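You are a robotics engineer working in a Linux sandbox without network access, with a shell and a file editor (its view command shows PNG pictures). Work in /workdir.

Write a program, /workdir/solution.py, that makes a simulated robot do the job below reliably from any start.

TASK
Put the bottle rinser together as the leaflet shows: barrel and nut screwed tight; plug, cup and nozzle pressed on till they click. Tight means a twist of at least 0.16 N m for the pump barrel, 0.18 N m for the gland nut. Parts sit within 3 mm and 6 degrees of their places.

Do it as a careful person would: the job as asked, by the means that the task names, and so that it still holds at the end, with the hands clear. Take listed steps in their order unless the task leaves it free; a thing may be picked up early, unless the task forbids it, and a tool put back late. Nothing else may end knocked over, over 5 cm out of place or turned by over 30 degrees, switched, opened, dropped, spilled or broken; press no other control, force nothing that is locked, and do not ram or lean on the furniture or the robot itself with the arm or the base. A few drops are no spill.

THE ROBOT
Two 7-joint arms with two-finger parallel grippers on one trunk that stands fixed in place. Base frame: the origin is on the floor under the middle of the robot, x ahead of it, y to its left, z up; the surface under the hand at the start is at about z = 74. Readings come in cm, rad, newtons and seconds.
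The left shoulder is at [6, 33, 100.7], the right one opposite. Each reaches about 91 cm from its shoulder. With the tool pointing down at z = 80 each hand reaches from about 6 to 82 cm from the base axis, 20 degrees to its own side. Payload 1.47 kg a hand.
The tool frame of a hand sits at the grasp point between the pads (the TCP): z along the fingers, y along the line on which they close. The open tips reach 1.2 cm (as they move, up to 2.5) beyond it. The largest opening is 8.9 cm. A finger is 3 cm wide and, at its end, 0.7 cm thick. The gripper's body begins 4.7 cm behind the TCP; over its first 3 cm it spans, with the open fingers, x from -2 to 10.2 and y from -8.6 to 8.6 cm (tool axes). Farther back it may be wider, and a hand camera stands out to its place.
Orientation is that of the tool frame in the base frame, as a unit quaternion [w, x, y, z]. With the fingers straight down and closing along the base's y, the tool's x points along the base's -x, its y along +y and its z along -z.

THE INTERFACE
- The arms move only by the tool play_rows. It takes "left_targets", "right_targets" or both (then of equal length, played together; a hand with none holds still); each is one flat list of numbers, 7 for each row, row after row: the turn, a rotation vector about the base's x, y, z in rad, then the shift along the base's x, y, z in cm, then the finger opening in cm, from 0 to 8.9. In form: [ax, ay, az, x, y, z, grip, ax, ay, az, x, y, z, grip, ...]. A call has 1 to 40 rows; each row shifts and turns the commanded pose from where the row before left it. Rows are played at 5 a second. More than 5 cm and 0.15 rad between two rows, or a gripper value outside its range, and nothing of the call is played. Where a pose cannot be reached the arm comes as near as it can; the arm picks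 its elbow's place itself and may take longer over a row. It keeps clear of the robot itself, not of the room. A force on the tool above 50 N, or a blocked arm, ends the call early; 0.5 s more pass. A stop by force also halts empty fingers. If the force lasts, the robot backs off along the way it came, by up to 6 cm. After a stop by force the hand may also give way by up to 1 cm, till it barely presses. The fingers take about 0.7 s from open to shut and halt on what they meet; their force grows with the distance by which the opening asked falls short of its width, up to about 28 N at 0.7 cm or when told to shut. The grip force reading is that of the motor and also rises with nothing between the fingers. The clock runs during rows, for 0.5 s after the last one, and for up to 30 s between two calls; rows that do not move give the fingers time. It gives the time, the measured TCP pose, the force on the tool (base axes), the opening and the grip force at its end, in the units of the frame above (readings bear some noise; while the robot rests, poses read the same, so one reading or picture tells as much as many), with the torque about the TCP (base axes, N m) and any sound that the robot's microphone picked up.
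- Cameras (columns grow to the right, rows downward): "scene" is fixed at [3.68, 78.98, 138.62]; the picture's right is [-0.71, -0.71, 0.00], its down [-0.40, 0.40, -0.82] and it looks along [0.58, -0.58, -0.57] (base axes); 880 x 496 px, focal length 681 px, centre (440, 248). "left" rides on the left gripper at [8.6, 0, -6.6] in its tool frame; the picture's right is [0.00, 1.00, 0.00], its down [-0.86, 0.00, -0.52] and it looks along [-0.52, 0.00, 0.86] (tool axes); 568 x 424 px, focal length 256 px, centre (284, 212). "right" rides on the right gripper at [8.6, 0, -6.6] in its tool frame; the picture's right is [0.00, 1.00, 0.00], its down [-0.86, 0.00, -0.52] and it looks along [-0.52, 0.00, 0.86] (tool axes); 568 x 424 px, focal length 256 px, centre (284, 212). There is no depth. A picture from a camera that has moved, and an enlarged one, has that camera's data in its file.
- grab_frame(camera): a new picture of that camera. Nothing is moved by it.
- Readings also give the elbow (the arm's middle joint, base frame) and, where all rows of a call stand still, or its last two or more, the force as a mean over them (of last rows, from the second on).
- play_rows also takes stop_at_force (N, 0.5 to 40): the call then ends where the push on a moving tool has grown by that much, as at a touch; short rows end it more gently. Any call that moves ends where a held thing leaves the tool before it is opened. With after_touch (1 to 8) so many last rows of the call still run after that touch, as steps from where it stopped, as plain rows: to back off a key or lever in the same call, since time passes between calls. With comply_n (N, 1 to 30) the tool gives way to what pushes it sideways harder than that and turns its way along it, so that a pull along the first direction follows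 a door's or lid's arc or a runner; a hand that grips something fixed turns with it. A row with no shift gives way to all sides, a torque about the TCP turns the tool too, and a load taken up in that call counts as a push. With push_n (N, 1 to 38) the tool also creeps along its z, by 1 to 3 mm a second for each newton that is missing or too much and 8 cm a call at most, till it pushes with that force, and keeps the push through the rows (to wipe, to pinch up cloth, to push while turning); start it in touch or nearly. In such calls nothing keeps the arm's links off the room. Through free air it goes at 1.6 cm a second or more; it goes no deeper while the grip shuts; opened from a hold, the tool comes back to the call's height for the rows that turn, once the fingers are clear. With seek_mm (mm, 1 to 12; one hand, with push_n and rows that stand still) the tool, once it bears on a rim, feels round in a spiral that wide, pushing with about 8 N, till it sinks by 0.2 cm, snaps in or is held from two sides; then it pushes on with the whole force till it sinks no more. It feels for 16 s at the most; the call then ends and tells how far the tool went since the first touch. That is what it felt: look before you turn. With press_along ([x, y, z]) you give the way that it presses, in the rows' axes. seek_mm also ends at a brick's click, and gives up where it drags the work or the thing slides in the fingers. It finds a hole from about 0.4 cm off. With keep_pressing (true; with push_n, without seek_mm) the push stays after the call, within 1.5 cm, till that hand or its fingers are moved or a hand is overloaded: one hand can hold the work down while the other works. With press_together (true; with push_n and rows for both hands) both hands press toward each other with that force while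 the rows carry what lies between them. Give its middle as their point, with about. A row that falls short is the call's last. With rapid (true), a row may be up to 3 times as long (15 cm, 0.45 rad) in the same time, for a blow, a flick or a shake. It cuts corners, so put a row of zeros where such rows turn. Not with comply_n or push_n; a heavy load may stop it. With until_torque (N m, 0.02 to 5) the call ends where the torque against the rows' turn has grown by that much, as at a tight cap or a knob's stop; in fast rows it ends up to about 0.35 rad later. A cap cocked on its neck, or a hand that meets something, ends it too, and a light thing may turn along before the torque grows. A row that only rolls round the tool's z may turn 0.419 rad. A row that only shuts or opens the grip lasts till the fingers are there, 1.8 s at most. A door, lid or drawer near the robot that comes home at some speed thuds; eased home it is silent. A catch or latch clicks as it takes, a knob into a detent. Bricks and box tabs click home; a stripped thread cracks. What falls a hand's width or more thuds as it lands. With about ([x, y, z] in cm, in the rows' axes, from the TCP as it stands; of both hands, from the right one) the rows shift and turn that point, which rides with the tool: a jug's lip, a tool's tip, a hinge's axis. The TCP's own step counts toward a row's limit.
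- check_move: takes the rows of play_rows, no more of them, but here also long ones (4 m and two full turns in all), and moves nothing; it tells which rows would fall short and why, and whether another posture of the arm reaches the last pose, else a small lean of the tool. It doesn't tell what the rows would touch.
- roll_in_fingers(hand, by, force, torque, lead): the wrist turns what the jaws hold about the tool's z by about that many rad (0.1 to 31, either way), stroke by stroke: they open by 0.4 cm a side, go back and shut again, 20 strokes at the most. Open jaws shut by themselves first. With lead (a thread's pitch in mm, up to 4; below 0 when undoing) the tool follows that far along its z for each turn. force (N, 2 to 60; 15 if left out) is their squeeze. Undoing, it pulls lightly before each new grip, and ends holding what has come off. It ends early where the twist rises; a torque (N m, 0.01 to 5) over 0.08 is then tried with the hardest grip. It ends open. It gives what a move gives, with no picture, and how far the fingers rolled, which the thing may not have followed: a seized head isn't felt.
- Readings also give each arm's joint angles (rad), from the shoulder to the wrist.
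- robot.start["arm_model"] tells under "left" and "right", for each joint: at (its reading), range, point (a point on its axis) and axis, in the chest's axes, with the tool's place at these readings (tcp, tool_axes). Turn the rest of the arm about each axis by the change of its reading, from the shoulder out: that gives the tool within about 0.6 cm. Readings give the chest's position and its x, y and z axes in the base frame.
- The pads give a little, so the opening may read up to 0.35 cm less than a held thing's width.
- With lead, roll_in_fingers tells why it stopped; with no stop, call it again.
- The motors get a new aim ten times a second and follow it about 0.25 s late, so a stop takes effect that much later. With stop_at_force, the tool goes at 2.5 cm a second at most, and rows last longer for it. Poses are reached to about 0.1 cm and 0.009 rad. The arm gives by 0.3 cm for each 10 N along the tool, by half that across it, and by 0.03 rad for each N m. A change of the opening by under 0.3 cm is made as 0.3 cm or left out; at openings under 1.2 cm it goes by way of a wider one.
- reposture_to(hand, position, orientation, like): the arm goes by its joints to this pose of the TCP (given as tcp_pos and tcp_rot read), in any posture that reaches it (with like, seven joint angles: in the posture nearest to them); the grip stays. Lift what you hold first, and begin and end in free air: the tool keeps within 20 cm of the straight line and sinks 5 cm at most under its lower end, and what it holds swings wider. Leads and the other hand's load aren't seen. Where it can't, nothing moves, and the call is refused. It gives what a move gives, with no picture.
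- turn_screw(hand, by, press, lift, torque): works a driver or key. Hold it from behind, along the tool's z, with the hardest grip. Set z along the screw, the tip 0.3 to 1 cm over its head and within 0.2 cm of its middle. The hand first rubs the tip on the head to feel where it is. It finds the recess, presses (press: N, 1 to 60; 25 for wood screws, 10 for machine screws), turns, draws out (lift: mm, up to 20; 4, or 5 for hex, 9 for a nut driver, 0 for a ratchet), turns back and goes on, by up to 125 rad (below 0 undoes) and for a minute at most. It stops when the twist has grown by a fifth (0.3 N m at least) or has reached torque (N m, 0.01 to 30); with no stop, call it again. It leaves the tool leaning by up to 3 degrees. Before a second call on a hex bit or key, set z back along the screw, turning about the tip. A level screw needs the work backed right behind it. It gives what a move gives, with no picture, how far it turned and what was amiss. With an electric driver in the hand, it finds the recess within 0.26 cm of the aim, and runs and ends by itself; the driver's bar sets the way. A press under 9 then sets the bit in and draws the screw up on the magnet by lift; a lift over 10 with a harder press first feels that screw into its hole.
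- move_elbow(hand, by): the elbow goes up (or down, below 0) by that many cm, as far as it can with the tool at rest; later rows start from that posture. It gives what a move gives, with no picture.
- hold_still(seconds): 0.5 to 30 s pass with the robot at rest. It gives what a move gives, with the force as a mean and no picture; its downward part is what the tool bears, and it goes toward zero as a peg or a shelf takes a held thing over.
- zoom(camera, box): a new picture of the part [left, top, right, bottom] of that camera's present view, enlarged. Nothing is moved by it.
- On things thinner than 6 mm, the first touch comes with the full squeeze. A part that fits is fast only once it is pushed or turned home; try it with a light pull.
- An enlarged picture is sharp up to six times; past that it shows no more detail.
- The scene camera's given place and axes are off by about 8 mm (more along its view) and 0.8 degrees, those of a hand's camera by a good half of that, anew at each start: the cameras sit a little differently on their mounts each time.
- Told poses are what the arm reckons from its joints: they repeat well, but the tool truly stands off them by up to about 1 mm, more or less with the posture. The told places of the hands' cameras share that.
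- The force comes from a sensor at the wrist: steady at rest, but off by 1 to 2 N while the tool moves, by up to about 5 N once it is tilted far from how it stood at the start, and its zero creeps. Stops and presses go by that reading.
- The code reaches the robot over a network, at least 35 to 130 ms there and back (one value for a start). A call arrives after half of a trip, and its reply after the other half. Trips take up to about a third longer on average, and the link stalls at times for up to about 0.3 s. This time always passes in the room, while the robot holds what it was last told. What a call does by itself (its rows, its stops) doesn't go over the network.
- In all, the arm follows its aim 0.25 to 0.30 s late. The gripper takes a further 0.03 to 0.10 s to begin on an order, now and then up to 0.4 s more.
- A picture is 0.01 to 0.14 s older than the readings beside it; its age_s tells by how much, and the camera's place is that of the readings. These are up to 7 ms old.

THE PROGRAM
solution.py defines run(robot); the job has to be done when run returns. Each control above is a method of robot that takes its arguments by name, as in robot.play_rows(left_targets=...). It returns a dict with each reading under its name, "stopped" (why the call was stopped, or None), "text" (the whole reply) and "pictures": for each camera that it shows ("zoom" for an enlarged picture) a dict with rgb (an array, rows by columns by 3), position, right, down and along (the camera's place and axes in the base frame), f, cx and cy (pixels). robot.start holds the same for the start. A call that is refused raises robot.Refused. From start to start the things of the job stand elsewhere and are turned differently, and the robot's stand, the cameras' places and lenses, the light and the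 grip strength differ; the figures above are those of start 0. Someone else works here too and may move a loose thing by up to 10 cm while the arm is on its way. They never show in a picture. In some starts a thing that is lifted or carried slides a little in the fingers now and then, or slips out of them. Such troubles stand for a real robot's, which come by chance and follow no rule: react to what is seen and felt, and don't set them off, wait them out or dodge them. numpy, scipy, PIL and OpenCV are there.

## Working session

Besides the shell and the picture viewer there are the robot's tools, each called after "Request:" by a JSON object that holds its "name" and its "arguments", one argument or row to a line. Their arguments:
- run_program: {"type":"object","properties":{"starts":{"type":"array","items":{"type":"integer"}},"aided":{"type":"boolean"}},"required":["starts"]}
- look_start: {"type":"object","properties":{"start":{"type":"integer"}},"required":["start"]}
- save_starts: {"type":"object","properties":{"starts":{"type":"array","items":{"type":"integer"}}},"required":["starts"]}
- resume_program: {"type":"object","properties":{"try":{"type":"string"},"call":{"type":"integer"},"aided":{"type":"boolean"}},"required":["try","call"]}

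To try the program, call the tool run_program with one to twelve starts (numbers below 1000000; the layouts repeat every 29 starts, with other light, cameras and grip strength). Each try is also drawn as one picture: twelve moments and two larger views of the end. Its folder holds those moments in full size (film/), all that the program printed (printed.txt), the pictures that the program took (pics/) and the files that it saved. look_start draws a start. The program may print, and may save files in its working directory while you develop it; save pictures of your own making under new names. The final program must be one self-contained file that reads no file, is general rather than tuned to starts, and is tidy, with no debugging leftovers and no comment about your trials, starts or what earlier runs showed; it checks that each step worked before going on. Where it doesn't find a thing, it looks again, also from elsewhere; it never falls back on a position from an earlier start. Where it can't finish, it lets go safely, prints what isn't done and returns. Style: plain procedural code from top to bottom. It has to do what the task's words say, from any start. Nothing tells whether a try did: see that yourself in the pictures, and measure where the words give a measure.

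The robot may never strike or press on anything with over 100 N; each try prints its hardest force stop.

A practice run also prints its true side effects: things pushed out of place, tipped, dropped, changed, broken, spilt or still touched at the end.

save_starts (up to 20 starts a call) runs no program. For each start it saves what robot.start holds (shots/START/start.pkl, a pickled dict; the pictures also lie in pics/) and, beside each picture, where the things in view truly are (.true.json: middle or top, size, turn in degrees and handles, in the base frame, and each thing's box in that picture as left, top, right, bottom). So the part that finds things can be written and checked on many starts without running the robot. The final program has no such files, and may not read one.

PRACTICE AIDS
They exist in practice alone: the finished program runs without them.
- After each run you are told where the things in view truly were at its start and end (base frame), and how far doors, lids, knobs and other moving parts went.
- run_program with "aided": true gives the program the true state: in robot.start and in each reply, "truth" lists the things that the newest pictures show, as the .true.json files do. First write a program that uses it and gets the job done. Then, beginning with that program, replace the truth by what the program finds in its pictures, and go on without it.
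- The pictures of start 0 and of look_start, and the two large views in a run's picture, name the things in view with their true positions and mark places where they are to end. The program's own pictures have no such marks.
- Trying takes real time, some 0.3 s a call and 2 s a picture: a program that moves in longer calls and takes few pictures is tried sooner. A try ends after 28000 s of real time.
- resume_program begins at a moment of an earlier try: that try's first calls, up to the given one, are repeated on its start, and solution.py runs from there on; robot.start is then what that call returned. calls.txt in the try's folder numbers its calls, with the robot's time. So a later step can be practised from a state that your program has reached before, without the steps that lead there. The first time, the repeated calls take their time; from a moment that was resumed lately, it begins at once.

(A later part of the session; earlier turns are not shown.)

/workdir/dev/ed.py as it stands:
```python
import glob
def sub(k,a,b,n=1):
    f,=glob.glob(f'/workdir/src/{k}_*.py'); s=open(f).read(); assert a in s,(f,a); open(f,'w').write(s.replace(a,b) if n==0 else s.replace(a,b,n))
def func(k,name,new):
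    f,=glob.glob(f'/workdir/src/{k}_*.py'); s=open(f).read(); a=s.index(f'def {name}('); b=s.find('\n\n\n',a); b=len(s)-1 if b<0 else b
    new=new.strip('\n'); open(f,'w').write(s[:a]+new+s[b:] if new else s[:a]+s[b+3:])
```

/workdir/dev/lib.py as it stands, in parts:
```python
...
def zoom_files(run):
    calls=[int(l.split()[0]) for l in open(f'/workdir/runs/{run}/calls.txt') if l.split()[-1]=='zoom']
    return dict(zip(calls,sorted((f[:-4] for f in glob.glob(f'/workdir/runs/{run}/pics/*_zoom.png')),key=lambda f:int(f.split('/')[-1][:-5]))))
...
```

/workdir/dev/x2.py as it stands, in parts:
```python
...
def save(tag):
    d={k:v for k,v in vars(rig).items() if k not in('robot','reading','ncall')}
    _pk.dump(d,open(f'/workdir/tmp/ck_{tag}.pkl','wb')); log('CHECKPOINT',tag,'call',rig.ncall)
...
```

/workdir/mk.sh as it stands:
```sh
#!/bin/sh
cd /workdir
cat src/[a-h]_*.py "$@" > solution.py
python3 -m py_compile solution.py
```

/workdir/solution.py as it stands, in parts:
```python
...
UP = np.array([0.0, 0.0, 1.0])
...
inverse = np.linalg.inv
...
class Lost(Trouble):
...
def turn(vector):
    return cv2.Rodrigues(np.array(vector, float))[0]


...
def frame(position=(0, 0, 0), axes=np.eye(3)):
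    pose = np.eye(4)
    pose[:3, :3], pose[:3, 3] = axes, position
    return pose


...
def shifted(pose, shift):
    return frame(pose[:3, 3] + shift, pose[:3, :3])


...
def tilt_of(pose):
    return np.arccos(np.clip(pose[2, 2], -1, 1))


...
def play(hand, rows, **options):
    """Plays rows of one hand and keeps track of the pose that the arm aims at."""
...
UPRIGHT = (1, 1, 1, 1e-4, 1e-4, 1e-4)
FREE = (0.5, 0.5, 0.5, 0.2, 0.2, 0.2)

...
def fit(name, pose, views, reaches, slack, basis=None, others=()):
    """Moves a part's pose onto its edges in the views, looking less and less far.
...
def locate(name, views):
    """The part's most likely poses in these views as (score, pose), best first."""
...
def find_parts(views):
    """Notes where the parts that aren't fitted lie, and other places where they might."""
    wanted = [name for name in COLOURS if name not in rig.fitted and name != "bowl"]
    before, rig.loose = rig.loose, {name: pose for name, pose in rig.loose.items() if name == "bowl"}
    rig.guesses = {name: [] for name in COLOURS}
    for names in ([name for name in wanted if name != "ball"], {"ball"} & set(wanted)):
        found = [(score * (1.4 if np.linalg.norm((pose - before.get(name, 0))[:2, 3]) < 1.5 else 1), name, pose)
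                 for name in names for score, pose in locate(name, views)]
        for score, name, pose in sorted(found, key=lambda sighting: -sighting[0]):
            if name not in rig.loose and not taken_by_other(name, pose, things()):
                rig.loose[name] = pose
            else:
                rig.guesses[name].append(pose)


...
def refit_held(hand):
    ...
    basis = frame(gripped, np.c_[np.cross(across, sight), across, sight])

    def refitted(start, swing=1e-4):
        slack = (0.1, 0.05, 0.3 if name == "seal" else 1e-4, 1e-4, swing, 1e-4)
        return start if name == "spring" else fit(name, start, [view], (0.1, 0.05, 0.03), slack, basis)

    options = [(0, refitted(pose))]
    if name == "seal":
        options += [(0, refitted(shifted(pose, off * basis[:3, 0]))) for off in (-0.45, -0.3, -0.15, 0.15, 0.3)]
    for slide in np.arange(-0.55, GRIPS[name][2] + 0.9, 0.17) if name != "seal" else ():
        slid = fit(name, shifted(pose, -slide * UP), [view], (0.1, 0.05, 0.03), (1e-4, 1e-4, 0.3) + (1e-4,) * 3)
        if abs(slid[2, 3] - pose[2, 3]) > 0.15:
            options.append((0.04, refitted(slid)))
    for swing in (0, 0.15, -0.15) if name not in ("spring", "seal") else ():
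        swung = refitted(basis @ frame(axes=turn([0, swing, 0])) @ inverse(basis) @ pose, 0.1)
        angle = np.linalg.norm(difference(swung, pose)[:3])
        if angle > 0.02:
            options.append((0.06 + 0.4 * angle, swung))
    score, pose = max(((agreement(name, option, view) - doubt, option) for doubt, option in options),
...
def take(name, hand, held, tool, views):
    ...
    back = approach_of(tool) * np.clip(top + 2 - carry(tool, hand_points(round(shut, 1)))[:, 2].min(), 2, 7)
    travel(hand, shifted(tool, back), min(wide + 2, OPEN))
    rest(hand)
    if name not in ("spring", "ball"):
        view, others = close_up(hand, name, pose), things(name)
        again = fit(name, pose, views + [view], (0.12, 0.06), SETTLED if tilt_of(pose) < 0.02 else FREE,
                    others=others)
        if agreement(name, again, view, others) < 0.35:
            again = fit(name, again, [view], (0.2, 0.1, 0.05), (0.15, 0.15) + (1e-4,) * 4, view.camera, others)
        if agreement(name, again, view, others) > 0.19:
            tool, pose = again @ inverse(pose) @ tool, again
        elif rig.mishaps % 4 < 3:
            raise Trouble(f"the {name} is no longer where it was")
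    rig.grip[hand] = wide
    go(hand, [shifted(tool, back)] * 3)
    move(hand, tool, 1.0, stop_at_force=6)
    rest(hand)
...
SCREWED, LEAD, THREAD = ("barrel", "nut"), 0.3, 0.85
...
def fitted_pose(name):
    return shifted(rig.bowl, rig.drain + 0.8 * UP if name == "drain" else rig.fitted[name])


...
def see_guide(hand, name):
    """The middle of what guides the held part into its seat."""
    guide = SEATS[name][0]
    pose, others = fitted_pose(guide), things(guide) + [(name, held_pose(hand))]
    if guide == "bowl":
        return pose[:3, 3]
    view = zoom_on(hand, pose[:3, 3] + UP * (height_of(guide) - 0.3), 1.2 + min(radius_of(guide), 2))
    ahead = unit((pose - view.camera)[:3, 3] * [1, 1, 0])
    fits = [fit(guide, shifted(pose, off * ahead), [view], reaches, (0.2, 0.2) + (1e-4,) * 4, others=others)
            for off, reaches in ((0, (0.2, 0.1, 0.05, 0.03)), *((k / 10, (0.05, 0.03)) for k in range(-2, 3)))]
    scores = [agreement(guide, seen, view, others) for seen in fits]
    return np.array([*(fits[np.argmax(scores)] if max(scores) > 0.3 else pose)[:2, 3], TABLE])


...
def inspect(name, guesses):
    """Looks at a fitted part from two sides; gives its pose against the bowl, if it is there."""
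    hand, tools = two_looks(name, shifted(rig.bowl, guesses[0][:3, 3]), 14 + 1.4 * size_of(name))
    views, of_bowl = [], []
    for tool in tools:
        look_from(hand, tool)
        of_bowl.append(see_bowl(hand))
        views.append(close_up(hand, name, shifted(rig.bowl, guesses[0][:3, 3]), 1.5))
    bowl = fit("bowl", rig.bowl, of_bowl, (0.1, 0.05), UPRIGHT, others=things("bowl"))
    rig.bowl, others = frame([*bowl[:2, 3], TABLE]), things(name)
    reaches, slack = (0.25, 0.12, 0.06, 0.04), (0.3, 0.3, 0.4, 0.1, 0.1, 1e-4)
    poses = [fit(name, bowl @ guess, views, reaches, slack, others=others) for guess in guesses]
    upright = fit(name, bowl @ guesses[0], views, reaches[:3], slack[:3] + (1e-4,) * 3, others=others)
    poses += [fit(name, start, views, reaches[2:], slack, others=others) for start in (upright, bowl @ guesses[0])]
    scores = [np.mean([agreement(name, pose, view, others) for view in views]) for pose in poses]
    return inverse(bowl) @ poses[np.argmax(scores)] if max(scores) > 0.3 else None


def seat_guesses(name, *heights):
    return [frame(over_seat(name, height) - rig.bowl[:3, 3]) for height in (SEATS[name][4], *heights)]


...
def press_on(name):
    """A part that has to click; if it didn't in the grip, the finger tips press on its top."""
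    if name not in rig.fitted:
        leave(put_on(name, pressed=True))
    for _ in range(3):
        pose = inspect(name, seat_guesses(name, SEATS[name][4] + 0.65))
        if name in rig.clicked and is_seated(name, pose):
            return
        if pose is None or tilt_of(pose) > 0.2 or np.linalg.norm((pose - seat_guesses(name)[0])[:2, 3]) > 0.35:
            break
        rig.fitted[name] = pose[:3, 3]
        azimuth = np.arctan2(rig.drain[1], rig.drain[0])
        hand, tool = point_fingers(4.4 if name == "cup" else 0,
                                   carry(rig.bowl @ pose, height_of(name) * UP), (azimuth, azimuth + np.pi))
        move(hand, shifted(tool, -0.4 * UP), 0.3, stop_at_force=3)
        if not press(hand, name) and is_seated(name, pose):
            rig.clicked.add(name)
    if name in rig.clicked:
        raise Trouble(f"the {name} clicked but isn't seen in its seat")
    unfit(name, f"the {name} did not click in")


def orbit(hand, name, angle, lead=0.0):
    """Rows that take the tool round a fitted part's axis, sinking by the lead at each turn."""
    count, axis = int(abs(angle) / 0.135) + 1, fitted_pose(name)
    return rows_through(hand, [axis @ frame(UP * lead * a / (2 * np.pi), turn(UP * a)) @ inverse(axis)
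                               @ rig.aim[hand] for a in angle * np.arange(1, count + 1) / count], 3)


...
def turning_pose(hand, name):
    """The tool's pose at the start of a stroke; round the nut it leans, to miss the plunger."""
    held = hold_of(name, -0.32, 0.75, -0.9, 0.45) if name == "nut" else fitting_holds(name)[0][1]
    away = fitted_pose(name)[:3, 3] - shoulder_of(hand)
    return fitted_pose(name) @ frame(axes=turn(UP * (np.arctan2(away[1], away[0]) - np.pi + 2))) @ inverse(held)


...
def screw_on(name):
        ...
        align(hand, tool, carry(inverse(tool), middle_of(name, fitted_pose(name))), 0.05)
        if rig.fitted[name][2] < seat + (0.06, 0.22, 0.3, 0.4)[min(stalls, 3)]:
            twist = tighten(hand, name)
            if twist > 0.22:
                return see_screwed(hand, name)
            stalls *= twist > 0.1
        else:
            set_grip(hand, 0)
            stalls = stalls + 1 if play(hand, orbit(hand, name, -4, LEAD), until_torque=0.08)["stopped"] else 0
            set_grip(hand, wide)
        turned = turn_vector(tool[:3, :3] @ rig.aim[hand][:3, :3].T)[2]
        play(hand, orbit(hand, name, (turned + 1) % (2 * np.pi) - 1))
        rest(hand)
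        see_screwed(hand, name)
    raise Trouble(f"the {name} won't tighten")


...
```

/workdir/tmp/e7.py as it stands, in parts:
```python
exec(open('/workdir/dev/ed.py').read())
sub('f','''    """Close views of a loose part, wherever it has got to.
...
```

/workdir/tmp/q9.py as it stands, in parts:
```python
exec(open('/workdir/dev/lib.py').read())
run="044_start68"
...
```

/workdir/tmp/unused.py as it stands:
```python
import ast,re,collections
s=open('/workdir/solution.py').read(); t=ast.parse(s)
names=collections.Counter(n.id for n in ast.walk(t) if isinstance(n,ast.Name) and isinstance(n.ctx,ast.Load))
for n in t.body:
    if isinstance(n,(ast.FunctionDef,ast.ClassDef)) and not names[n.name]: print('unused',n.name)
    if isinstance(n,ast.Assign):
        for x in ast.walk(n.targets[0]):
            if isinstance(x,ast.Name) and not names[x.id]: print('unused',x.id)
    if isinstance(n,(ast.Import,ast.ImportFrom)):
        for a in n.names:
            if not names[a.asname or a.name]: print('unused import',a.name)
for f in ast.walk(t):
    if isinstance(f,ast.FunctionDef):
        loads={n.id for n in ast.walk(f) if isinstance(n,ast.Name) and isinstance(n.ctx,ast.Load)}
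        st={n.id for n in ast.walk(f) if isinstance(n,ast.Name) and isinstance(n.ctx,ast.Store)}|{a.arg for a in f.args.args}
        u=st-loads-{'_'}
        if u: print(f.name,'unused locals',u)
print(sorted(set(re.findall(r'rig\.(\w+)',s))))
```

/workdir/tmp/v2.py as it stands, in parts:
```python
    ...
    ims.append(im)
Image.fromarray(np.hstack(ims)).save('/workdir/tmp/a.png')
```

```bash
cd /workdir && cat > tmp/e.py <<'E'
exec(open('/workdir/dev/ed.py').read())
sub('f','''        found = [(score * (1.4 if np.linalg.norm((pose - before.get(name, 0))[:2, 3]) < 1.5 else 1), name, pose)
                 for name in names for score, pose in locate(name, views)]''','''        found = [(score * (1.4 if np.linalg.norm((pose - before.get(name, 0))[:2, 3]) < 1.5 else 1),
                  name, pose) for name in names for score, pose in locate(name, views)]''')
sub('g','''        options += [(0, refitted(shifted(pose, off * basis[:3, 0]))) for off in (-0.45, -0.3, -0.15, 0.15, 0.3)]''','''        options += [(0, refitted(shifted(pose, 0.15 * k * basis[:3, 0]))) for k in (-3, -2, -1, 1, 2)]''')
sub('g','''        slid = fit(name, shifted(pose, -slide * UP), [view], (0.1, 0.05, 0.03), (1e-4, 1e-4, 0.3) + (1e-4,) * 3)''','''        slid = fit(name, shifted(pose, -slide * UP), [view], (0.1, 0.05, 0.03), SLIDING)''')
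sub('c','''FREE = (0.5''','''SLIDING = (1e-4, 1e-4, 0.3, 1e-4, 1e-4, 1e-4)
FREE = (0.5''')
sub('g','''            again = fit(name, again, [view], (0.2, 0.1, 0.05), (0.15, 0.15) + (1e-4,) * 4, view.camera, others)''','''            across = (0.15, 0.15) + (1e-4,) * 4
            again = fit(name, again, [view], (0.2, 0.1, 0.05), across, view.camera, others)''')
sub('h','''    fits = [fit(guide, shifted(pose, off * ahead), [view], reaches, (0.2, 0.2) + (1e-4,) * 4, others=others)
            for off, reaches in ((0, (0.2, 0.1, 0.05, 0.03)), *((k / 10, (0.05, 0.03)) for k in range(-2, 3)))]''','''    starts = [(0, (0.2, 0.1, 0.05, 0.03))] + [(k / 10, (0.05, 0.03)) for k in range(-2, 3)]
    fits = [fit(guide, shifted(pose, off * ahead), [view], reaches, (0.2, 0.2) + (1e-4,) * 4, others=others)
            for off, reaches in starts]''')
sub('h','''    poses += [fit(name, start, views, reaches[2:], slack, others=others) for start in (upright, bowl @ guesses[0])]''','''    poses += [fit(name, start, views, reaches[2:], slack, others=others)
              for start in (upright, bowl @ guesses[0])]''')
sub('h','''        if pose is None or tilt_of(pose) > 0.2 or np.linalg.norm((pose - seat_guesses(name)[0])[:2, 3]) > 0.35:
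            break''','''        if pose is None or tilt_of(pose) > 0.2:
            break
        if np.linalg.norm((pose - seat_guesses(name)[0])[:2, 3]) > 0.35:
            break''')
sub('h','''    return fitted_pose(name) @ frame(axes=turn(UP * (np.arctan2(away[1], away[0]) - np.pi + 2))) @ inverse(held)''','''    yaw = np.arctan2(away[1], away[0]) - np.pi + 2
    return fitted_pose(name) @ frame(axes=turn(UP * yaw)) @ inverse(held)''')
sub('h','''            stalls = stalls + 1 if play(hand, orbit(hand, name, -4, LEAD), until_torque=0.08)["stopped"] else 0
''','''            stopped = play(hand, orbit(hand, name, -4, LEAD), until_torque=0.08)["stopped"]
            stalls = stalls + 1 if stopped else 0
''')
E
python3 tmp/e.py && ./mk.sh && awk 'length>110{print FILENAME":"FNR": "length}' src/*.py; python3 tmp/unused.py; wc solution.py; cp solution.py tmp/clean_046.py
```

```text
unused run
['aim', 'aim_weight', 'arms', 'boards', 'bowl', 'chance', 'chest', 'clicked', 'clicks', 'drain', 'fitted', 'focal', 'grip', 'ground', 'guesses', 'held', 'leaflet', 'loose', 'mishaps', 'mount', 'picture_size', 'reading', 'robot', 'surveys', 'working']
  2221  12942 101605 solution.py
```

Request:
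{"name": "run_program", "arguments": {
  "starts": [20,21,22,23,24,25,26,27,28,73],
  "aided": false
}}

```text
start 20: the program ran to its end; ended at 1214 s after 849 calls; force stops 0; side effects: none; picture: runs/046_start20/film.png
truly, at the start (base frame, cm): rinser bowl middle [58.2, 12.6, 77.0], turned 97.0 degrees; strainer ring middle [44.7, 41.5, 75.2], turned -43.0 degrees; seal ring middle [53.8, 26.9, 75.2], turned 124.0 degrees; valve ball middle [50.3, -8.2, 75.7], turned 99.0 degrees; spring middle [61.8, -28.1, 76.2], turned -22.0 degrees; plunger middle [73.5, -14.0, 79.7], turned 90.0 degrees; guide bush middle [58.2, -5.1, 76.1], turned -167.0 degrees; drip grid middle [68.5, 36.5, 76.2], turned 90.0 degrees; drain plug middle [54.3, -13.9, 76.3], turned -20.0 degrees; pump barrel middle [68.9, -11.5, 78.7], turned 90.0 degrees; gland nut middle [65.0, -19.4, 75.8], turned -30.0 degrees; bottle cup middle [75.7, -21.8, 76.8], turned 165.0 degrees; spray nozzle middle [57.8, -12.3, 76.3], turned 172.0 degrees; pump board middle [63.5, -14.0, 75.2], turned -90.0 degrees; grid board middle [64.0, 36.5, 74.8], turned -90.0 degrees
truly, at the end (base frame, cm): rinser bowl middle [35.7, 4.2, 77.0], turned 50.0 degrees; strainer ring middle [35.7, 4.2, 76.0], turned -152.0 degrees; seal ring middle [35.7, 4.3, 75.6], turned 77.0 degrees; valve ball middle [35.7, 4.4, 77.5], turned 90.0 degrees; spring middle [35.7, 4.3, 79.4], turned -11.0 degrees; plunger middle [35.7, 4.3, 86.4], turned 105.0 degrees; guide bush middle [35.7, 4.3, 83.9], turned -177.0 degrees; drip grid middle [35.6, 4.2, 80.7], turned 103.0 degrees; drain plug middle [40.4, 6.8, 76.0], turned -20.0 degrees; pump barrel middle [35.7, 4.2, 79.7], turned 72.0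 degrees; gland nut middle [35.7, 4.2, 83.3], turned -43.0 degrees; bottle cup middle [35.7, 4.3, 88.3], turned -155.0 degrees; spray nozzle middle [35.7, 4.3, 91.4], turned -161.0 degrees; muslin middle [35.0, -58.3, 75.9], its own corners [[25.5, -62.3, 74.1], [29.8, -55.0, 74.1], [40.3, -55.8, 74.1], [34.4, -65.4, 74.2]], 23% lying open; blue glass cloth middle [52.6, -60.7, 76.0], its own corners [[52.3, -61.0, 74.1], [57.0, -49.0, 75.8], [57.8, -53.5, 77.1], [42.7, -66.3, 74.1]], 22% lying open; grid board middle [64.0, 36.5, 74.8], turned -90.0 degrees
The rinser is together.

start 21: the program ran to its end; ended at 1404 s after 938 calls; force stops 0; side effects: none; picture: runs/046_start21/film.png
truly, at the start (base frame, cm): rinser bowl middle [66.4, 22.3, 77.0], turned -89.0 degrees; strainer ring middle [44.7, 44.3, 75.2], turned 123.0 degrees; seal ring middle [70.7, 41.8, 75.2], turned -97.0 degrees; valve ball middle [51.3, -1.9, 75.7], turned 42.0 degrees; spring middle [58.5, 0.6, 77.2], turned 112.0 degrees; plunger middle [73.5, -4.0, 79.7], turned 90.0 degrees; guide bush middle [54.5, -17.7, 75.5], turned -111.0 degrees; drip grid middle [68.6, 55.7, 76.2], turned -81.0 degrees; drain plug middle [61.0, -9.3, 76.2], turned -154.0 degrees; pump barrel middle [67.8, 10.8, 78.1], turned 27.0 degrees; gland nut middle [61.5, -17.4, 75.5], turned -171.0 degrees; bottle cup middle [77.0, -12.4, 76.8], turned 21.0 degrees; spray nozzle middle [48.0, -9.3, 74.8], turned 91.0 degrees; pump board middle [63.5, -4.0, 75.2], turned -90.0 degrees; muslin middle [35.0, -48.3, 75.9], its own corners [[25.5, -52.3, 74.1], [29.8, -45.0, 74.1], [40.3, -45.8, 74.1], [34.4, -55.4, 74.2]], 23% lying open; blue glass cloth middle [52.6, -50.7, 76.0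], its own corners [[52.3, -51.0, 74.1], [57.0, -39.0, 75.8], [57.8, -43.5, 77.1], [42.7, -56.3, 74.1]], 22% lying open
truly, at the end (base frame, cm): rinser bowl middle [35.0, 0.2, 77.0], turned -156.0 degrees; strainer ring middle [35.0, 0.2, 76.0], turned -17.0 degrees; seal ring middle [35.0, 0.1, 75.6], turned 154.0 degrees; valve ball middle [34.9, 0.1, 77.5], turned 40.0 degrees; spring middle [35.0, 0.1, 79.4], turned 75.0 degrees; plunger middle [35.1, 0.1, 86.4], turned 26.0 degrees; guide bush middle [35.1, 0.2, 83.9], turned -158.0 degrees; drip grid middle [35.0, 0.2, 80.7], turned 130.0 degrees; drain plug middle [29.6, 0.0, 76.1], turned -173.0 degrees; pump barrel middle [35.0, 0.2, 79.7], turned 148.0 degrees; gland nut middle [35.0, 0.2, 83.3], turned 128.0 degrees; bottle cup middle [35.1, 0.1, 88.3], turned 59.0 degrees; spray nozzle middle [35.1, 0.1, 91.4], turned -26.0 degrees; muslin middle [35.0, -48.3, 75.9], its own corners [[25.5, -52.3, 74.1], [29.8, -45.0, 74.1], [40.3, -45.8, 74.1], [34.4, -55.4, 74.2]], 23% lying open; blue glass cloth middle [52.6, -50.7, 76.0], its own corners [[52.3, -51.0, 74.1], [57.0, -39.0, 75.8], [57.8, -43.5, 77.1], [42.7, -56.3, 74.1]], 22% lying open; grid board middle [64.0, 46.5, 74.8], turned -90.0 degrees
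The rinser is together.

start 22: the program ran to its end; ended at 1453 s after 966 calls; force stops 0; side effects: none; picture: runs/046_start22/film.png
truly, at the start (base frame, cm): rinser bowl middle [59.4, 3.4, 77.0], turned 89.0 degrees; strainer ring middle [45.9, 29.2, 75.2], turned -112.0 degrees; seal ring middle [54.5, 19.0, 75.2], turned 115.0 degrees; valve ball middle [62.6, -21.7, 75.7], turned -129.0 degrees; spring middle [56.4, -24.5, 77.2], turned 119.0 degrees; plunger middle [73.5, -25.9, 79.7], turned 88.0 degrees; guide bush middle [46.7, -23.2, 75.2], turned 31.0 degrees; drip grid middle [67.6, 23.4, 76.2], turned -1.0 degrees; drain plug middle [58.2, -36.0, 76.2], turned 176.0 degrees; pump barrel middle [66.0, -29.0, 78.7], turned 26.0 degrees; gland nut middle [63.2, -16.3, 75.8], turned -143.0 degrees; bottle cup middle [66.7, -36.3, 76.8], turned -15.0 degrees; spray nozzle middle [57.7, -17.9, 76.3], turned 70.0 degrees; grid board middle [64.0, 26.5, 74.8], turned -90.0 degrees; pump board middle [63.5, -25.5, 75.2], turned -92.0 degrees
truly, at the end (base frame, cm): rinser bowl middle [37.3, 0.7, 77.0], turned 57.0 degrees; strainer ring middle [37.3, 0.6, 76.0], turned 179.0 degrees; seal ring middle [37.4, 0.7, 75.6], turned 71.0 degrees; valve ball middle [37.3, 0.6, 77.5], turned -99.0 degrees; spring middle [37.2, 0.7, 79.4], turned 160.0 degrees; plunger middle [37.2, 0.7, 86.4], turned 124.0 degrees; guide bush middle [37.2, 0.7, 83.9], turned -33.0 degrees; drip grid middle [37.3, 0.8, 80.7], turned -104.0 degrees; drain plug middle [41.7, 3.8, 76.0], turned -159.0 degrees; pump barrel middle [37.3, 0.7, 79.7], turned 52.0 degrees; gland nut middle [37.3, 0.7, 83.3], turned -121.0 degrees; bottle cup middle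 [37.2, 0.7, 88.3], turned 59.0 degrees; spray nozzle middle [37.2, 0.7, 91.5], turned 117.0 degrees; muslin middle [35.0, -68.3, 75.9], its own corners [[25.5, -72.3, 74.1], [29.8, -65.0, 74.1], [40.3, -65.8, 74.1], [34.4, -75.4, 74.2]], 23% lying open; blue glass cloth middle [52.6, -70.7, 76.0], its own corners [[52.3, -71.0, 74.1], [57.0, -59.0, 75.8], [57.8, -63.5, 77.1], [42.7, -76.3, 74.1]], 22% lying open
the left hand was stopped: stopped in row 32 (left hand): the held thing left the tool; the commanded pose is now the measured one
The rinser is together.

start 23: the program ran to its end; ended at 1361 s after 933 calls; force stops 0; side effects: none; picture: runs/046_start23/film.png
truly, at the start (base frame, cm): rinser bowl middle [59.3, 13.3, 77.0], turned 100.0 degrees; strainer ring middle [47.5, 47.1, 75.8], turned 82.0 degrees; seal ring middle [51.4, 28.0, 75.2], turned -22.0 degrees; valve ball middle [60.1, -3.4, 75.7], turned -114.0 degrees; spring middle [56.4, -10.9, 77.2], turned 55.0 degrees; plunger middle [73.5, -14.0, 79.7], turned 90.0 degrees; guide bush middle [64.1, -10.5, 76.1], turned 162.0 degrees; drip grid middle [68.4, 47.4, 76.2], turned 83.0 degrees; drain plug middle [55.0, -15.2, 76.2], turned -63.0 degrees; pump barrel middle [73.4, 3.0, 75.7], turned -177.0 degrees; gland nut middle [59.1, -20.4, 75.8], turned -13.0 degrees; bottle cup middle [80.8, -23.5, 75.8], turned -106.0 degrees; spray nozzle middle [50.1, -26.1, 76.3], turned 179.0 degrees; pump board middle [63.5, -14.0, 75.2], turned -90.0 degrees; grid board middle [63.6, 37.0, 74.8], turned -88.0 degrees
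truly, at the end (base frame, cm): rinser bowl middle [34.6, 3.0, 77.0], turned 65.0 degrees; strainer ring middle [34.6, 3.0, 76.0], turned -2.0 degrees; seal ring middle [34.6, 2.9, 75.6], turned -62.0 degrees; valve ball middle [34.7, 3.0, 77.5], turned -36.0 degrees; spring middle [34.6, 3.0, 79.4], turned 77.0 degrees; plunger middle [34.6, 3.0, 86.4], turned 123.0 degrees; guide bush middle [34.6, 3.0, 83.9], turned 176.0 degrees; drip grid middle [34.7, 3.1, 80.7], turned 102.0 degrees; drain plug middle [38.5, 6.7, 76.0], turned -52.0 degrees; pump barrel middle [34.6, 3.0, 79.7], turned 136.0 degrees; gland nut middle [34.6, 3.0, 83.3], turned 2.0 degrees; bottle cup middle [34.6, 3.0, 88.3], turned 147.0 degrees; spray nozzle middle [34.6, 3.0, 91.4], turned -133.0 degrees; muslin middle [35.0, -58.3, 75.9], its own corners [[25.5, -62.3, 74.1], [29.8, -55.0, 74.1], [40.3, -55.8, 74.1], [34.4, -65.4, 74.2]], 23% lying open; blue glass cloth middle [52.6, -60.7, 76.0], its own corners [[52.3, -61.0, 74.1], [57.0, -49.0, 75.8], [57.8, -53.5, 77.1], [42.7, -66.3, 74.1]], 22% lying open; grid board middle [63.6, 37.0, 74.8], turned -88.0 degrees
The rinser is together.

start 24: the program ran to its end; ended at 1545 s after 1014 calls; force stops 0; side effects: none; picture: runs/046_start24/film.png
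truly, at the start (base frame, cm): rinser bowl middle [72.9, 18.1, 77.0], turned -92.0 degrees; strainer ring middle [49.7, 51.4, 75.2], turned 176.0 degrees; seal ring middle [71.7, 31.7, 75.2], turned -159.0 degrees; valve ball middle [68.7, -26.2, 74.7], turned -171.0 degrees; spring middle [60.4, -3.2, 77.2], turned -115.0 degrees; plunger middle [78.5, -9.0, 79.7], turned 90.0 degrees; guide bush middle [51.3, -17.1, 75.2], turned -104.0 degrees; drip grid middle [75.1, 50.5, 76.2], turned 100.0 degrees; drain plug middle [62.8, -10.3, 76.2], turned 131.0 degrees; pump barrel middle [81.2, 7.6, 75.7], turned -19.0 degrees; gland nut middle [57.3, -25.5, 74.8], turned -176.0 degrees; bottle cup middle [71.0, -19.1, 76.8], turned -167.0 degrees; spray nozzle middle [60.4, 1.4, 76.3], turned 100.0 degrees; pump board middle [68.5, -9.0, 75.2], turned -90.0 degrees
truly, at the end (base frame, cm): rinser bowl middle [36.5, 0.0, 77.0], turned -160.0 degrees; strainer ring middle [36.5, 0.0, 76.0], turned 34.0 degrees; seal ring middle [36.5, -0.1, 75.6], turned 4.0 degrees; valve ball middle [36.6, -0.1, 77.5], turned -119.0 degrees; spring middle [36.5, 0.0, 79.4], turned -134.0 degrees; plunger middle [36.6, 0.0, 86.4], turned 86.0 degrees; guide bush middle [36.6, -0.1, 83.9], turned 15.0 degrees; drip grid middle [36.4, 0.0, 80.7], turned -68.0 degrees; drain plug middle [31.2, 0.1, 76.0], turned 105.0 degrees; pump barrel middle [36.5, 0.0, 79.7], turned 105.0 degrees; gland nut middle [36.5, 0.0, 83.3], turned 158.0 degrees; bottle cup middle [36.6, 0.0, 88.3], turned -130.0 degrees; spray nozzle middle [36.6, 0.0, 91.4], turned 118.0 degrees; muslin middle [40.0, -53.3, 75.9], its own corners [[30.5, -57.3, 74.1], [34.8, -50.0, 74.1], [45.3, -50.8, 74.1], [39.4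, -60.4, 74.2]], 23% lying open; blue glass cloth middle [57.6, -55.7, 76.0], its own corners [[57.3, -56.0, 74.1], [62.0, -44.0, 75.8], [62.8, -48.5, 77.1], [47.7, -61.3, 74.1]], 22% lying open
the fingers did not close on the bush
the bush is no longer where it was
The rinser is together.

start 25: the program ran to its end; ended at 1272 s after 899 calls; force stops 0; side effects: none; picture: runs/046_start25/film.png
truly, at the start (base frame, cm): rinser bowl middle [65.9, 8.4, 77.0], turned -96.0 degrees; strainer ring middle [45.3, 32.1, 75.2], turned -178.0 degrees; seal ring middle [50.1, 20.6, 75.0], turned 74.0 degrees; valve ball middle [62.2, -36.4, 74.7], turned -87.0 degrees; spring middle [50.0, -10.0, 77.2], turned -95.0 degrees; plunger middle [73.7, -17.8, 79.7], turned 91.0 degrees; guide bush middle [55.7, -22.2, 76.1], turned 5.0 degrees; drip grid middle [68.5, 31.5, 76.2], turned 90.0 degrees; drain plug middle [44.1, -13.1, 74.9], turned -156.0 degrees; pump barrel middle [65.5, -6.2, 78.7], turned 88.0 degrees; gland nut middle [63.4, -22.4, 75.8], turned -84.0 degrees; bottle cup middle [75.6, -23.9, 76.8], turned 38.0 degrees; spray nozzle middle [64.7, -12.9, 76.3], turned -71.0 degrees; grid board middle [64.0, 31.5, 74.8], turned -90.0 degrees; pump board middle [63.7, -18.0, 75.2], turned -89.0 degrees
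truly, at the end (base frame, cm): rinser bowl middle [36.6, 0.0, 77.0], turned -150.0 degrees; strainer ring middle [36.6, 0.0, 76.0], turned 83.0 degrees; seal ring middle [36.6, 0.1, 75.6], turned 52.0 degrees; spring middle [36.6, -0.1, 79.4], turned -98.0 degrees; plunger middle [36.6, 0.0, 86.4], turned 114.0 degrees; guide bush middle [36.6, 0.0, 83.9], turned 9.0 degrees; drip grid middle [36.7, -0.1, 80.7], turned -12.0 degrees; drain plug middle [31.3, -0.8, 76.1], turned 110.0 degrees; pump barrel middle [36.6, 0.0, 79.7], turned 48.0 degrees; gland nut middle [36.6, 0.0, 83.3], turned -73.0 degrees; bottle cup middle [36.6, 0.0, 88.3], turned 87.0 degrees; spray nozzle middle [36.6, 0.0, 91.4], turned -43.0 degrees; muslin middle [35.0, -63.3, 75.9], its own corners [[25.5, -67.3, 74.1], [29.8, -60.0, 74.1], [40.3, -60.8, 74.1], [34.4, -70.4, 74.2]], 23% lying open; blue glass cloth middle [52.6, -65.7, 76.0], its own corners [[52.3, -66.0, 74.1], [57.0, -54.0, 75.8], [57.8, -58.5, 77.1], [42.7, -71.3, 74.1]], 22% lying open
the fingers can't get at the seal
the fingers can't get at the seal
The rinser is together.

start 26: the program ran to its end; ended at 1362 s after 956 calls; force stops 0; side effects: none; picture: runs/046_start26/film.png
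truly, at the start (base frame, cm): rinser bowl middle [64.4, 11.2, 77.0], turned 166.0 degrees; strainer ring middle [48.4, 38.7, 75.9], turned 1.0 degrees; seal ring middle [53.3, 32.0, 75.2], turned 90.0 degrees; valve ball middle [51.0, -19.9, 75.7], turned 135.0 degrees; spring middle [61.9, -24.0, 77.2], turned 13.0 degrees; plunger middle [73.5, -14.0, 79.7], turned 90.0 degrees; guide bush middle [64.6, -29.2, 75.1], turned 35.0 degrees; drip grid middle [68.5, 37.0, 76.2], turned 90.0 degrees; drain plug middle [57.2, -30.8, 75.2], turned 124.0 degrees; pump barrel middle [70.2, -7.6, 78.7], turned 151.0 degrees; gland nut middle [57.7, -6.3, 75.8], turned 164.0 degrees; bottle cup middle [71.8, -20.9, 76.8], turned 172.0 degrees; spray nozzle middle [64.2, -15.3, 76.3], turned 46.0 degrees; pump board middle [63.5, -14.0, 75.2], turned -90.0 degrees
truly, at the end (base frame, cm): rinser bowl middle [34.5, 3.9, 77.0], turned 81.0 degrees; strainer ring middle [34.5, 3.8, 76.0], turned -142.0 degrees; seal ring middle [34.6, 3.9, 75.6], turned -22.0 degrees; valve ball middle [34.5, 3.8, 77.5], turned 95.0 degrees; spring middle [34.6, 3.9, 79.4], turned -16.0 degrees; plunger middle [34.5, 3.9, 86.4], turned 48.0 degrees; guide bush middle [34.5, 3.9, 83.9], turned 31.0 degrees; drip grid middle [34.4, 3.9, 80.7], turned 103.0 degrees; drain plug middle [37.2, 8.5, 76.0], turned -1.0 degrees; pump barrel middle [34.5, 3.9, 79.7], turned 106.0 degrees; gland nut middle [34.5, 3.9, 83.3], turned 80.0 degrees; bottle cup middle [34.5, 3.9, 88.3], turned -135.0 degrees; spray nozzle middle [34.5, 3.9, 91.4], turned 89.0 degrees; muslin middle [35.0, -58.3, 75.9], its own corners [[25.5, -62.3, 74.1], [29.8, -55.0, 74.1], [40.3, -55.8, 74.1], [34.4, -65.4, 74.2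]], 23% lying open; blue glass cloth middle [52.6, -60.7, 76.0], its own corners [[52.3, -61.0, 74.1], [57.0, -49.0, 75.8], [57.8, -53.5, 77.1], [42.7, -66.3, 74.1]], 22% lying open; grid board middle [64.0, 37.0, 74.8], turned -90.0 degrees
the bush is no longer where it was
The rinser is together.

start 27: the program ran to its end; ended at 1661 s after 1140 calls; force stops 0; side effects: none; picture: runs/046_start27/film.png
truly, at the start (base frame, cm): rinser bowl middle [68.4, 8.5, 77.0], turned -98.0 degrees; strainer ring middle [50.7, 43.2, 75.7], turned -147.0 degrees; seal ring middle [57.5, 27.9, 75.2], turned 92.0 degrees; valve ball middle [64.6, -35.3, 74.7], turned -49.0 degrees; spring middle [56.0, -20.7, 77.2], turned 0.0 degrees; plunger middle [78.5, -19.0, 79.7], turned 90.0 degrees; guide bush middle [66.8, -15.2, 76.1], turned -33.0 degrees; drip grid middle [73.8, 41.6, 76.2], turned 2.0 degrees; drain plug middle [56.1, -36.1, 75.2], turned 149.0 degrees; pump barrel middle [77.5, -25.0, 78.7], turned 133.0 degrees; gland nut middle [66.8, -8.2, 75.8], turned 92.0 degrees; bottle cup middle [56.6, -7.1, 76.8], turned 151.0 degrees; spray nozzle middle [60.2, -23.2, 76.3], turned -137.0 degrees; pump board middle [68.5, -19.0, 75.2], turned -90.0 degrees; muslin middle [40.0, -63.3, 75.9], its own corners [[30.5, -67.3, 74.1], [34.8, -60.0, 74.1], [45.3, -60.8, 74.1], [39.4, -70.4, 74.2]], 23% lying open; grid board middle [68.2, 33.3, 74.8], turned -88.0 degrees
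truly, at the end (base frame, cm): rinser bowl middle [37.8, 0.8, 77.0], turned -141.0 degrees; strainer ring middle [37.8, 0.9, 76.0], turned 107.0 degrees; seal ring middle [37.9, 0.8, 75.6], turned -117.0 degrees; valve ball middle [37.9, 0.8, 77.5], turned 132.0 degrees; spring middle [37.9, 0.9, 79.4], turned 5.0 degrees; plunger middle [37.9, 0.9, 86.4], turned 94.0 degrees; guide bush middle [37.9, 0.9, 83.9], turned -23.0 degrees; drip grid middle [38.0, 0.8, 80.7], turned -171.0 degrees; drain plug middle [32.7, -0.8, 76.1], turned 81.0 degrees; pump barrel middle [37.8, 0.8, 79.7], turned 163.0 degrees; gland nut middle [37.8, 0.8, 83.3], turned 75.0 degrees; bottle cup middle [37.9, 0.9, 88.3], turned 173.0 degrees; spray nozzle middle [37.9, 0.9, 91.4], turned -100.0 degrees; muslin middle [40.0, -63.3, 75.9], its own corners [[30.5, -67.3, 74.1], [34.8, -60.0, 74.1], [45.3, -60.8, 74.1], [39.4, -70.4, 74.2]], 23% lying open; blue glass cloth middle [57.6, -65.7, 76.0], its own corners [[57.3, -66.0, 74.1], [62.0, -54.0, 75.8], [62.8, -58.5, 77.1], [47.7, -71.3, 74.1]], 22% lying open
the plug is no longer where it was
it found no way there; nothing moved
the seal won't come to lie as it should
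The rinser is together.

start 28: the program ran to its end; ended at 1363 s after 912 calls; force stops 0; side effects: none; picture: runs/046_start28/film.png
truly, at the start (base frame, cm): rinser bowl middle [65.1, 21.5, 77.0], turned -88.0 degrees; strainer ring middle [50.8, 45.8, 76.2], turned -177.0 degrees; seal ring middle [55.1, 35.6, 75.2], turned 36.0 degrees; valve ball middle [56.4, -9.0, 75.7], turned -55.0 degrees; spring middle [51.1, -8.7, 77.2], turned -140.0 degrees; plunger middle [73.5, -4.0, 79.7], turned 90.0 degrees; guide bush middle [58.2, -20.3, 75.1], turned -36.0 degrees; drip grid middle [69.1, 42.2, 76.2], turned -93.0 degrees; drain plug middle [65.9, -1.2, 76.2], turned 110.0 degrees; pump barrel middle [70.7, 1.7, 78.7], turned 40.0 degrees; gland nut middle [64.9, -17.4, 75.5], turned -132.0 degrees; bottle cup middle [75.8, -14.8, 76.8], turned 130.0 degrees; spray nozzle middle [60.4, 4.3, 76.3], turned -17.0 degrees; pump board middle [63.5, -4.0, 75.2], turned -90.0 degrees; grid board middle [64.0, 46.5, 74.8], turned -90.0 degrees; bottle rinser leaflet middle [91.3, 20.1, 87.3], turned -87.0 degrees
truly, at the end (base frame, cm): rinser bowl middle [34.8, 0.0, 77.0], turned -118.0 degrees; strainer ring middle [34.8, 0.0, 76.0], turned 71.0 degrees; seal ring middle [34.8, -0.1, 75.6], turned 0.0 degrees; valve ball middle [34.8, -0.1, 77.5], turned -30.0 degrees; spring middle [34.8, 0.0, 79.4], turned -115.0 degrees; plunger middle [34.8, 0.0, 86.4], turned 104.0 degrees; guide bush middle [34.8, -0.1, 83.9], turned 8.0 degrees; drip grid middle [34.8, -0.1, 80.7], turned -61.0 degrees; drain plug middle [30.7, -3.5, 76.1], turned 135.0 degrees; pump barrel middle [34.8, 0.0, 79.7], turned -46.0 degrees; gland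 nut middle [34.8, 0.0, 83.3], turned -175.0 degrees; bottle cup middle [34.8, 0.0, 88.3], turned 161.0 degrees; spray nozzle middle [34.8, 0.0, 91.4], turned -2.0 degrees; muslin middle [35.0, -48.3, 75.9], its own corners [[25.5, -52.3, 74.1], [29.8, -45.0, 74.1], [40.3, -45.9, 74.1], [34.4, -55.4, 74.2]], 23% lying open; blue glass cloth middle [52.5, -50.7, 76.0], its own corners [[52.3, -51.0, 74.1], [56.9, -39.0, 75.8], [57.7, -43.5, 77.1], [42.7, -56.3, 74.1]], 22% lying open; grid board middle [64.0, 46.5, 74.8], turned -90.0 degrees
The rinser is together.

start 73: the program ran to its end; ended at 1386 s after 925 calls; force stops 0; side effects: none; picture: runs/046_start73/film.png
truly, at the start (base frame, cm): rinser bowl middle [72.3, 17.0, 77.0], turned -83.0 degrees; strainer ring middle [53.7, 48.6, 76.2], turned 146.0 degrees; seal ring middle [54.0, 38.3, 75.2], turned 126.0 degrees; valve ball middle [67.3, -9.1, 75.7], turned -132.0 degrees; spring middle [61.9, -9.9, 77.2], turned 179.0 degrees; plunger middle [78.5, -9.0, 79.7], turned 90.0 degrees; guide bush middle [64.6, -22.7, 75.5], turned -102.0 degrees; drip grid middle [71.5, 40.5, 76.2], turned 87.0 degrees; drain plug middle [57.2, -13.1, 76.2], turned 54.0 degrees; pump barrel middle [73.0, -7.9, 78.7], turned -41.0 degrees; gland nut middle [69.0, -15.0, 75.8], turned -172.0 degrees; bottle cup middle [75.0, 1.8, 76.8], turned 77.0 degrees; spray nozzle middle [62.4, -1.5, 76.3], turned -161.0 degrees; pump board middle [68.5, -9.0, 75.2], turned -90.0 degrees
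truly, at the end (base frame, cm): rinser bowl middle [38.5, 0.1, 77.0], turned -119.0 degrees; strainer ring middle [38.6, 0.0, 76.0], turned 25.0 degrees; seal ring middle [38.5, 0.1, 75.6], turned 65.0 degrees; valve ball middle [38.6, 0.0, 77.5], turned -122.0 degrees; spring middle [38.5, 0.0, 79.4], turned -166.0 degrees; plunger middle [38.5, 0.1, 86.4], turned 105.0 degrees; guide bush middle [38.4, 0.1, 83.9], turned -22.0 degrees; drip grid middle [38.3, 0.1, 80.7], turned -70.0 degrees; drain plug middle [34.2, -3.3, 76.1], turned 66.0 degrees; pump barrel middle [38.5, 0.1, 79.7], turned -9.0 degrees; gland nut middle [38.5, 0.1, 83.3], turned -157.0 degrees; bottle cup middle [38.5, 0.1, 88.3], turned 55.0 degrees; spray nozzle middle [38.5, 0.1, 91.4], turned -176.0 degrees; muslin middle [40.0, -53.3, 75.9], its own corners [[30.5, -57.3, 74.1], [34.8, -50.0, 74.1], [45.3, -50.9, 74.1], [39.4, -60.4, 74.2]], 23% lying open; blue glass cloth middle [57.5, -55.7, 76.0], its own corners [[57.3, -56.0, 74.1], [61.9, -44.0, 75.8], [62.7, -48.5, 77.1], [47.7, -61.3, 74.1]], 22% lying open
The rinser is together.
```

View /workdir/runs/046_start25/film.png

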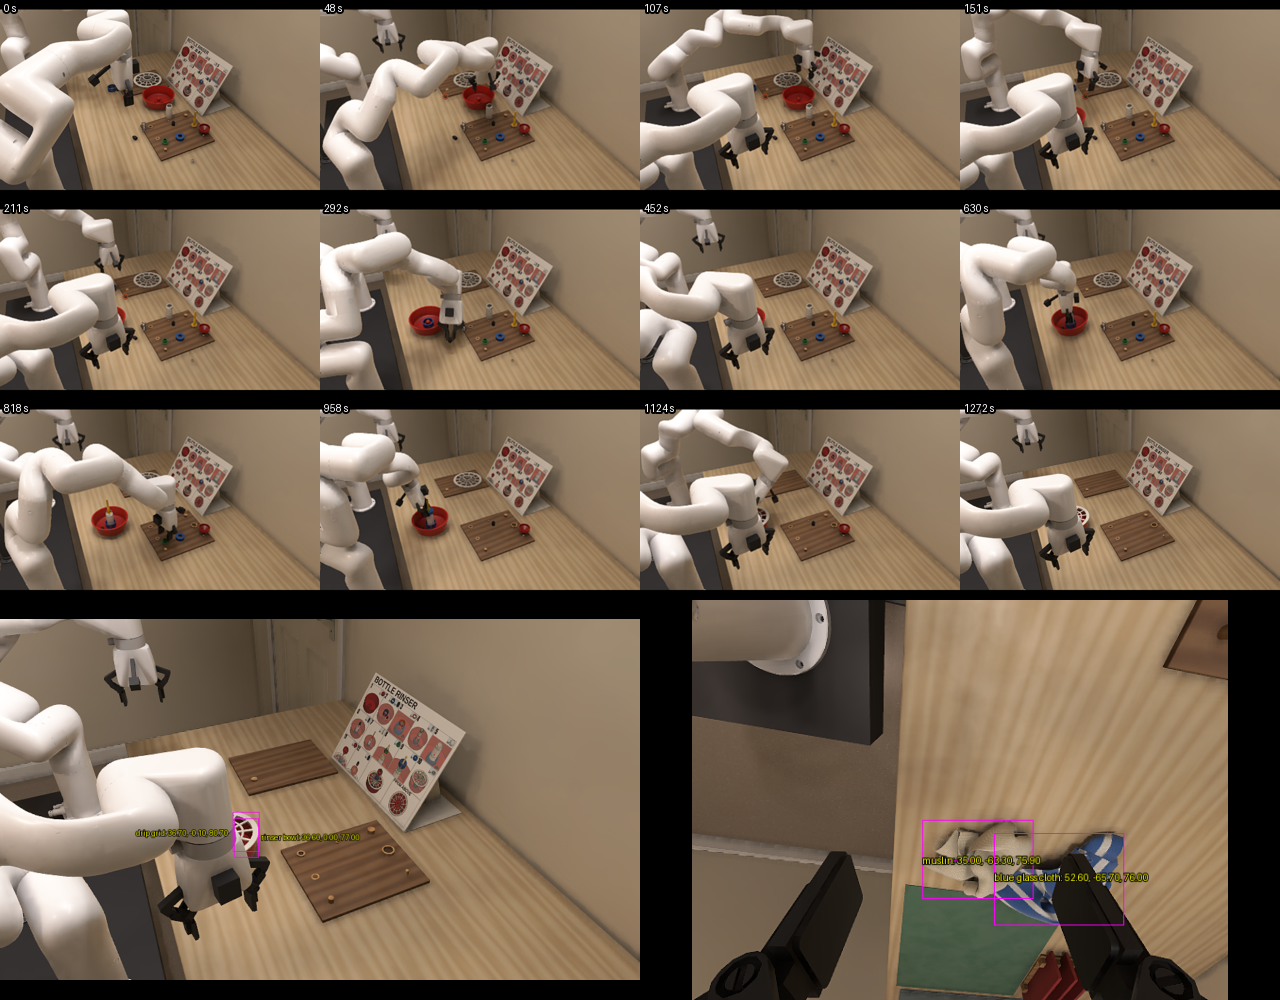

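```bash
cd /workdir; cat > tmp/sheet.py <<'E'
import sys; exec(open('/workdir/dev/lib.py').read())
run,a,b=sys.argv[1],int(sys.argv[2]),int(sys.argv[3]); 
Z=[(n,f) for n,f in zoom_files(run).items() if a<=n<=b]
if len(sys.argv)>4: Z=Z[::int(sys.argv[4])]
Z=Z[:30]; c=6; r=(len(Z)+c-1)//c; S=np.zeros((r*238,c*318,3),np.uint8)
for k,(n,f) in enumerate(Z):
    im=np.array(Image.open(f+'.png').convert('RGB').resize((318,238))); cv2.putText(im,str(n),(4,18),0,0.6,(255,255,0),2)
    S[k//c*238:k//c*238+238,k%c*318:k%c*318+318]=im
Image.fromarray(S).save('/workdir/tmp/a.png')
E
python3 tmp/sheet.py 046_start25 440 580
```

```text
(no output)
```

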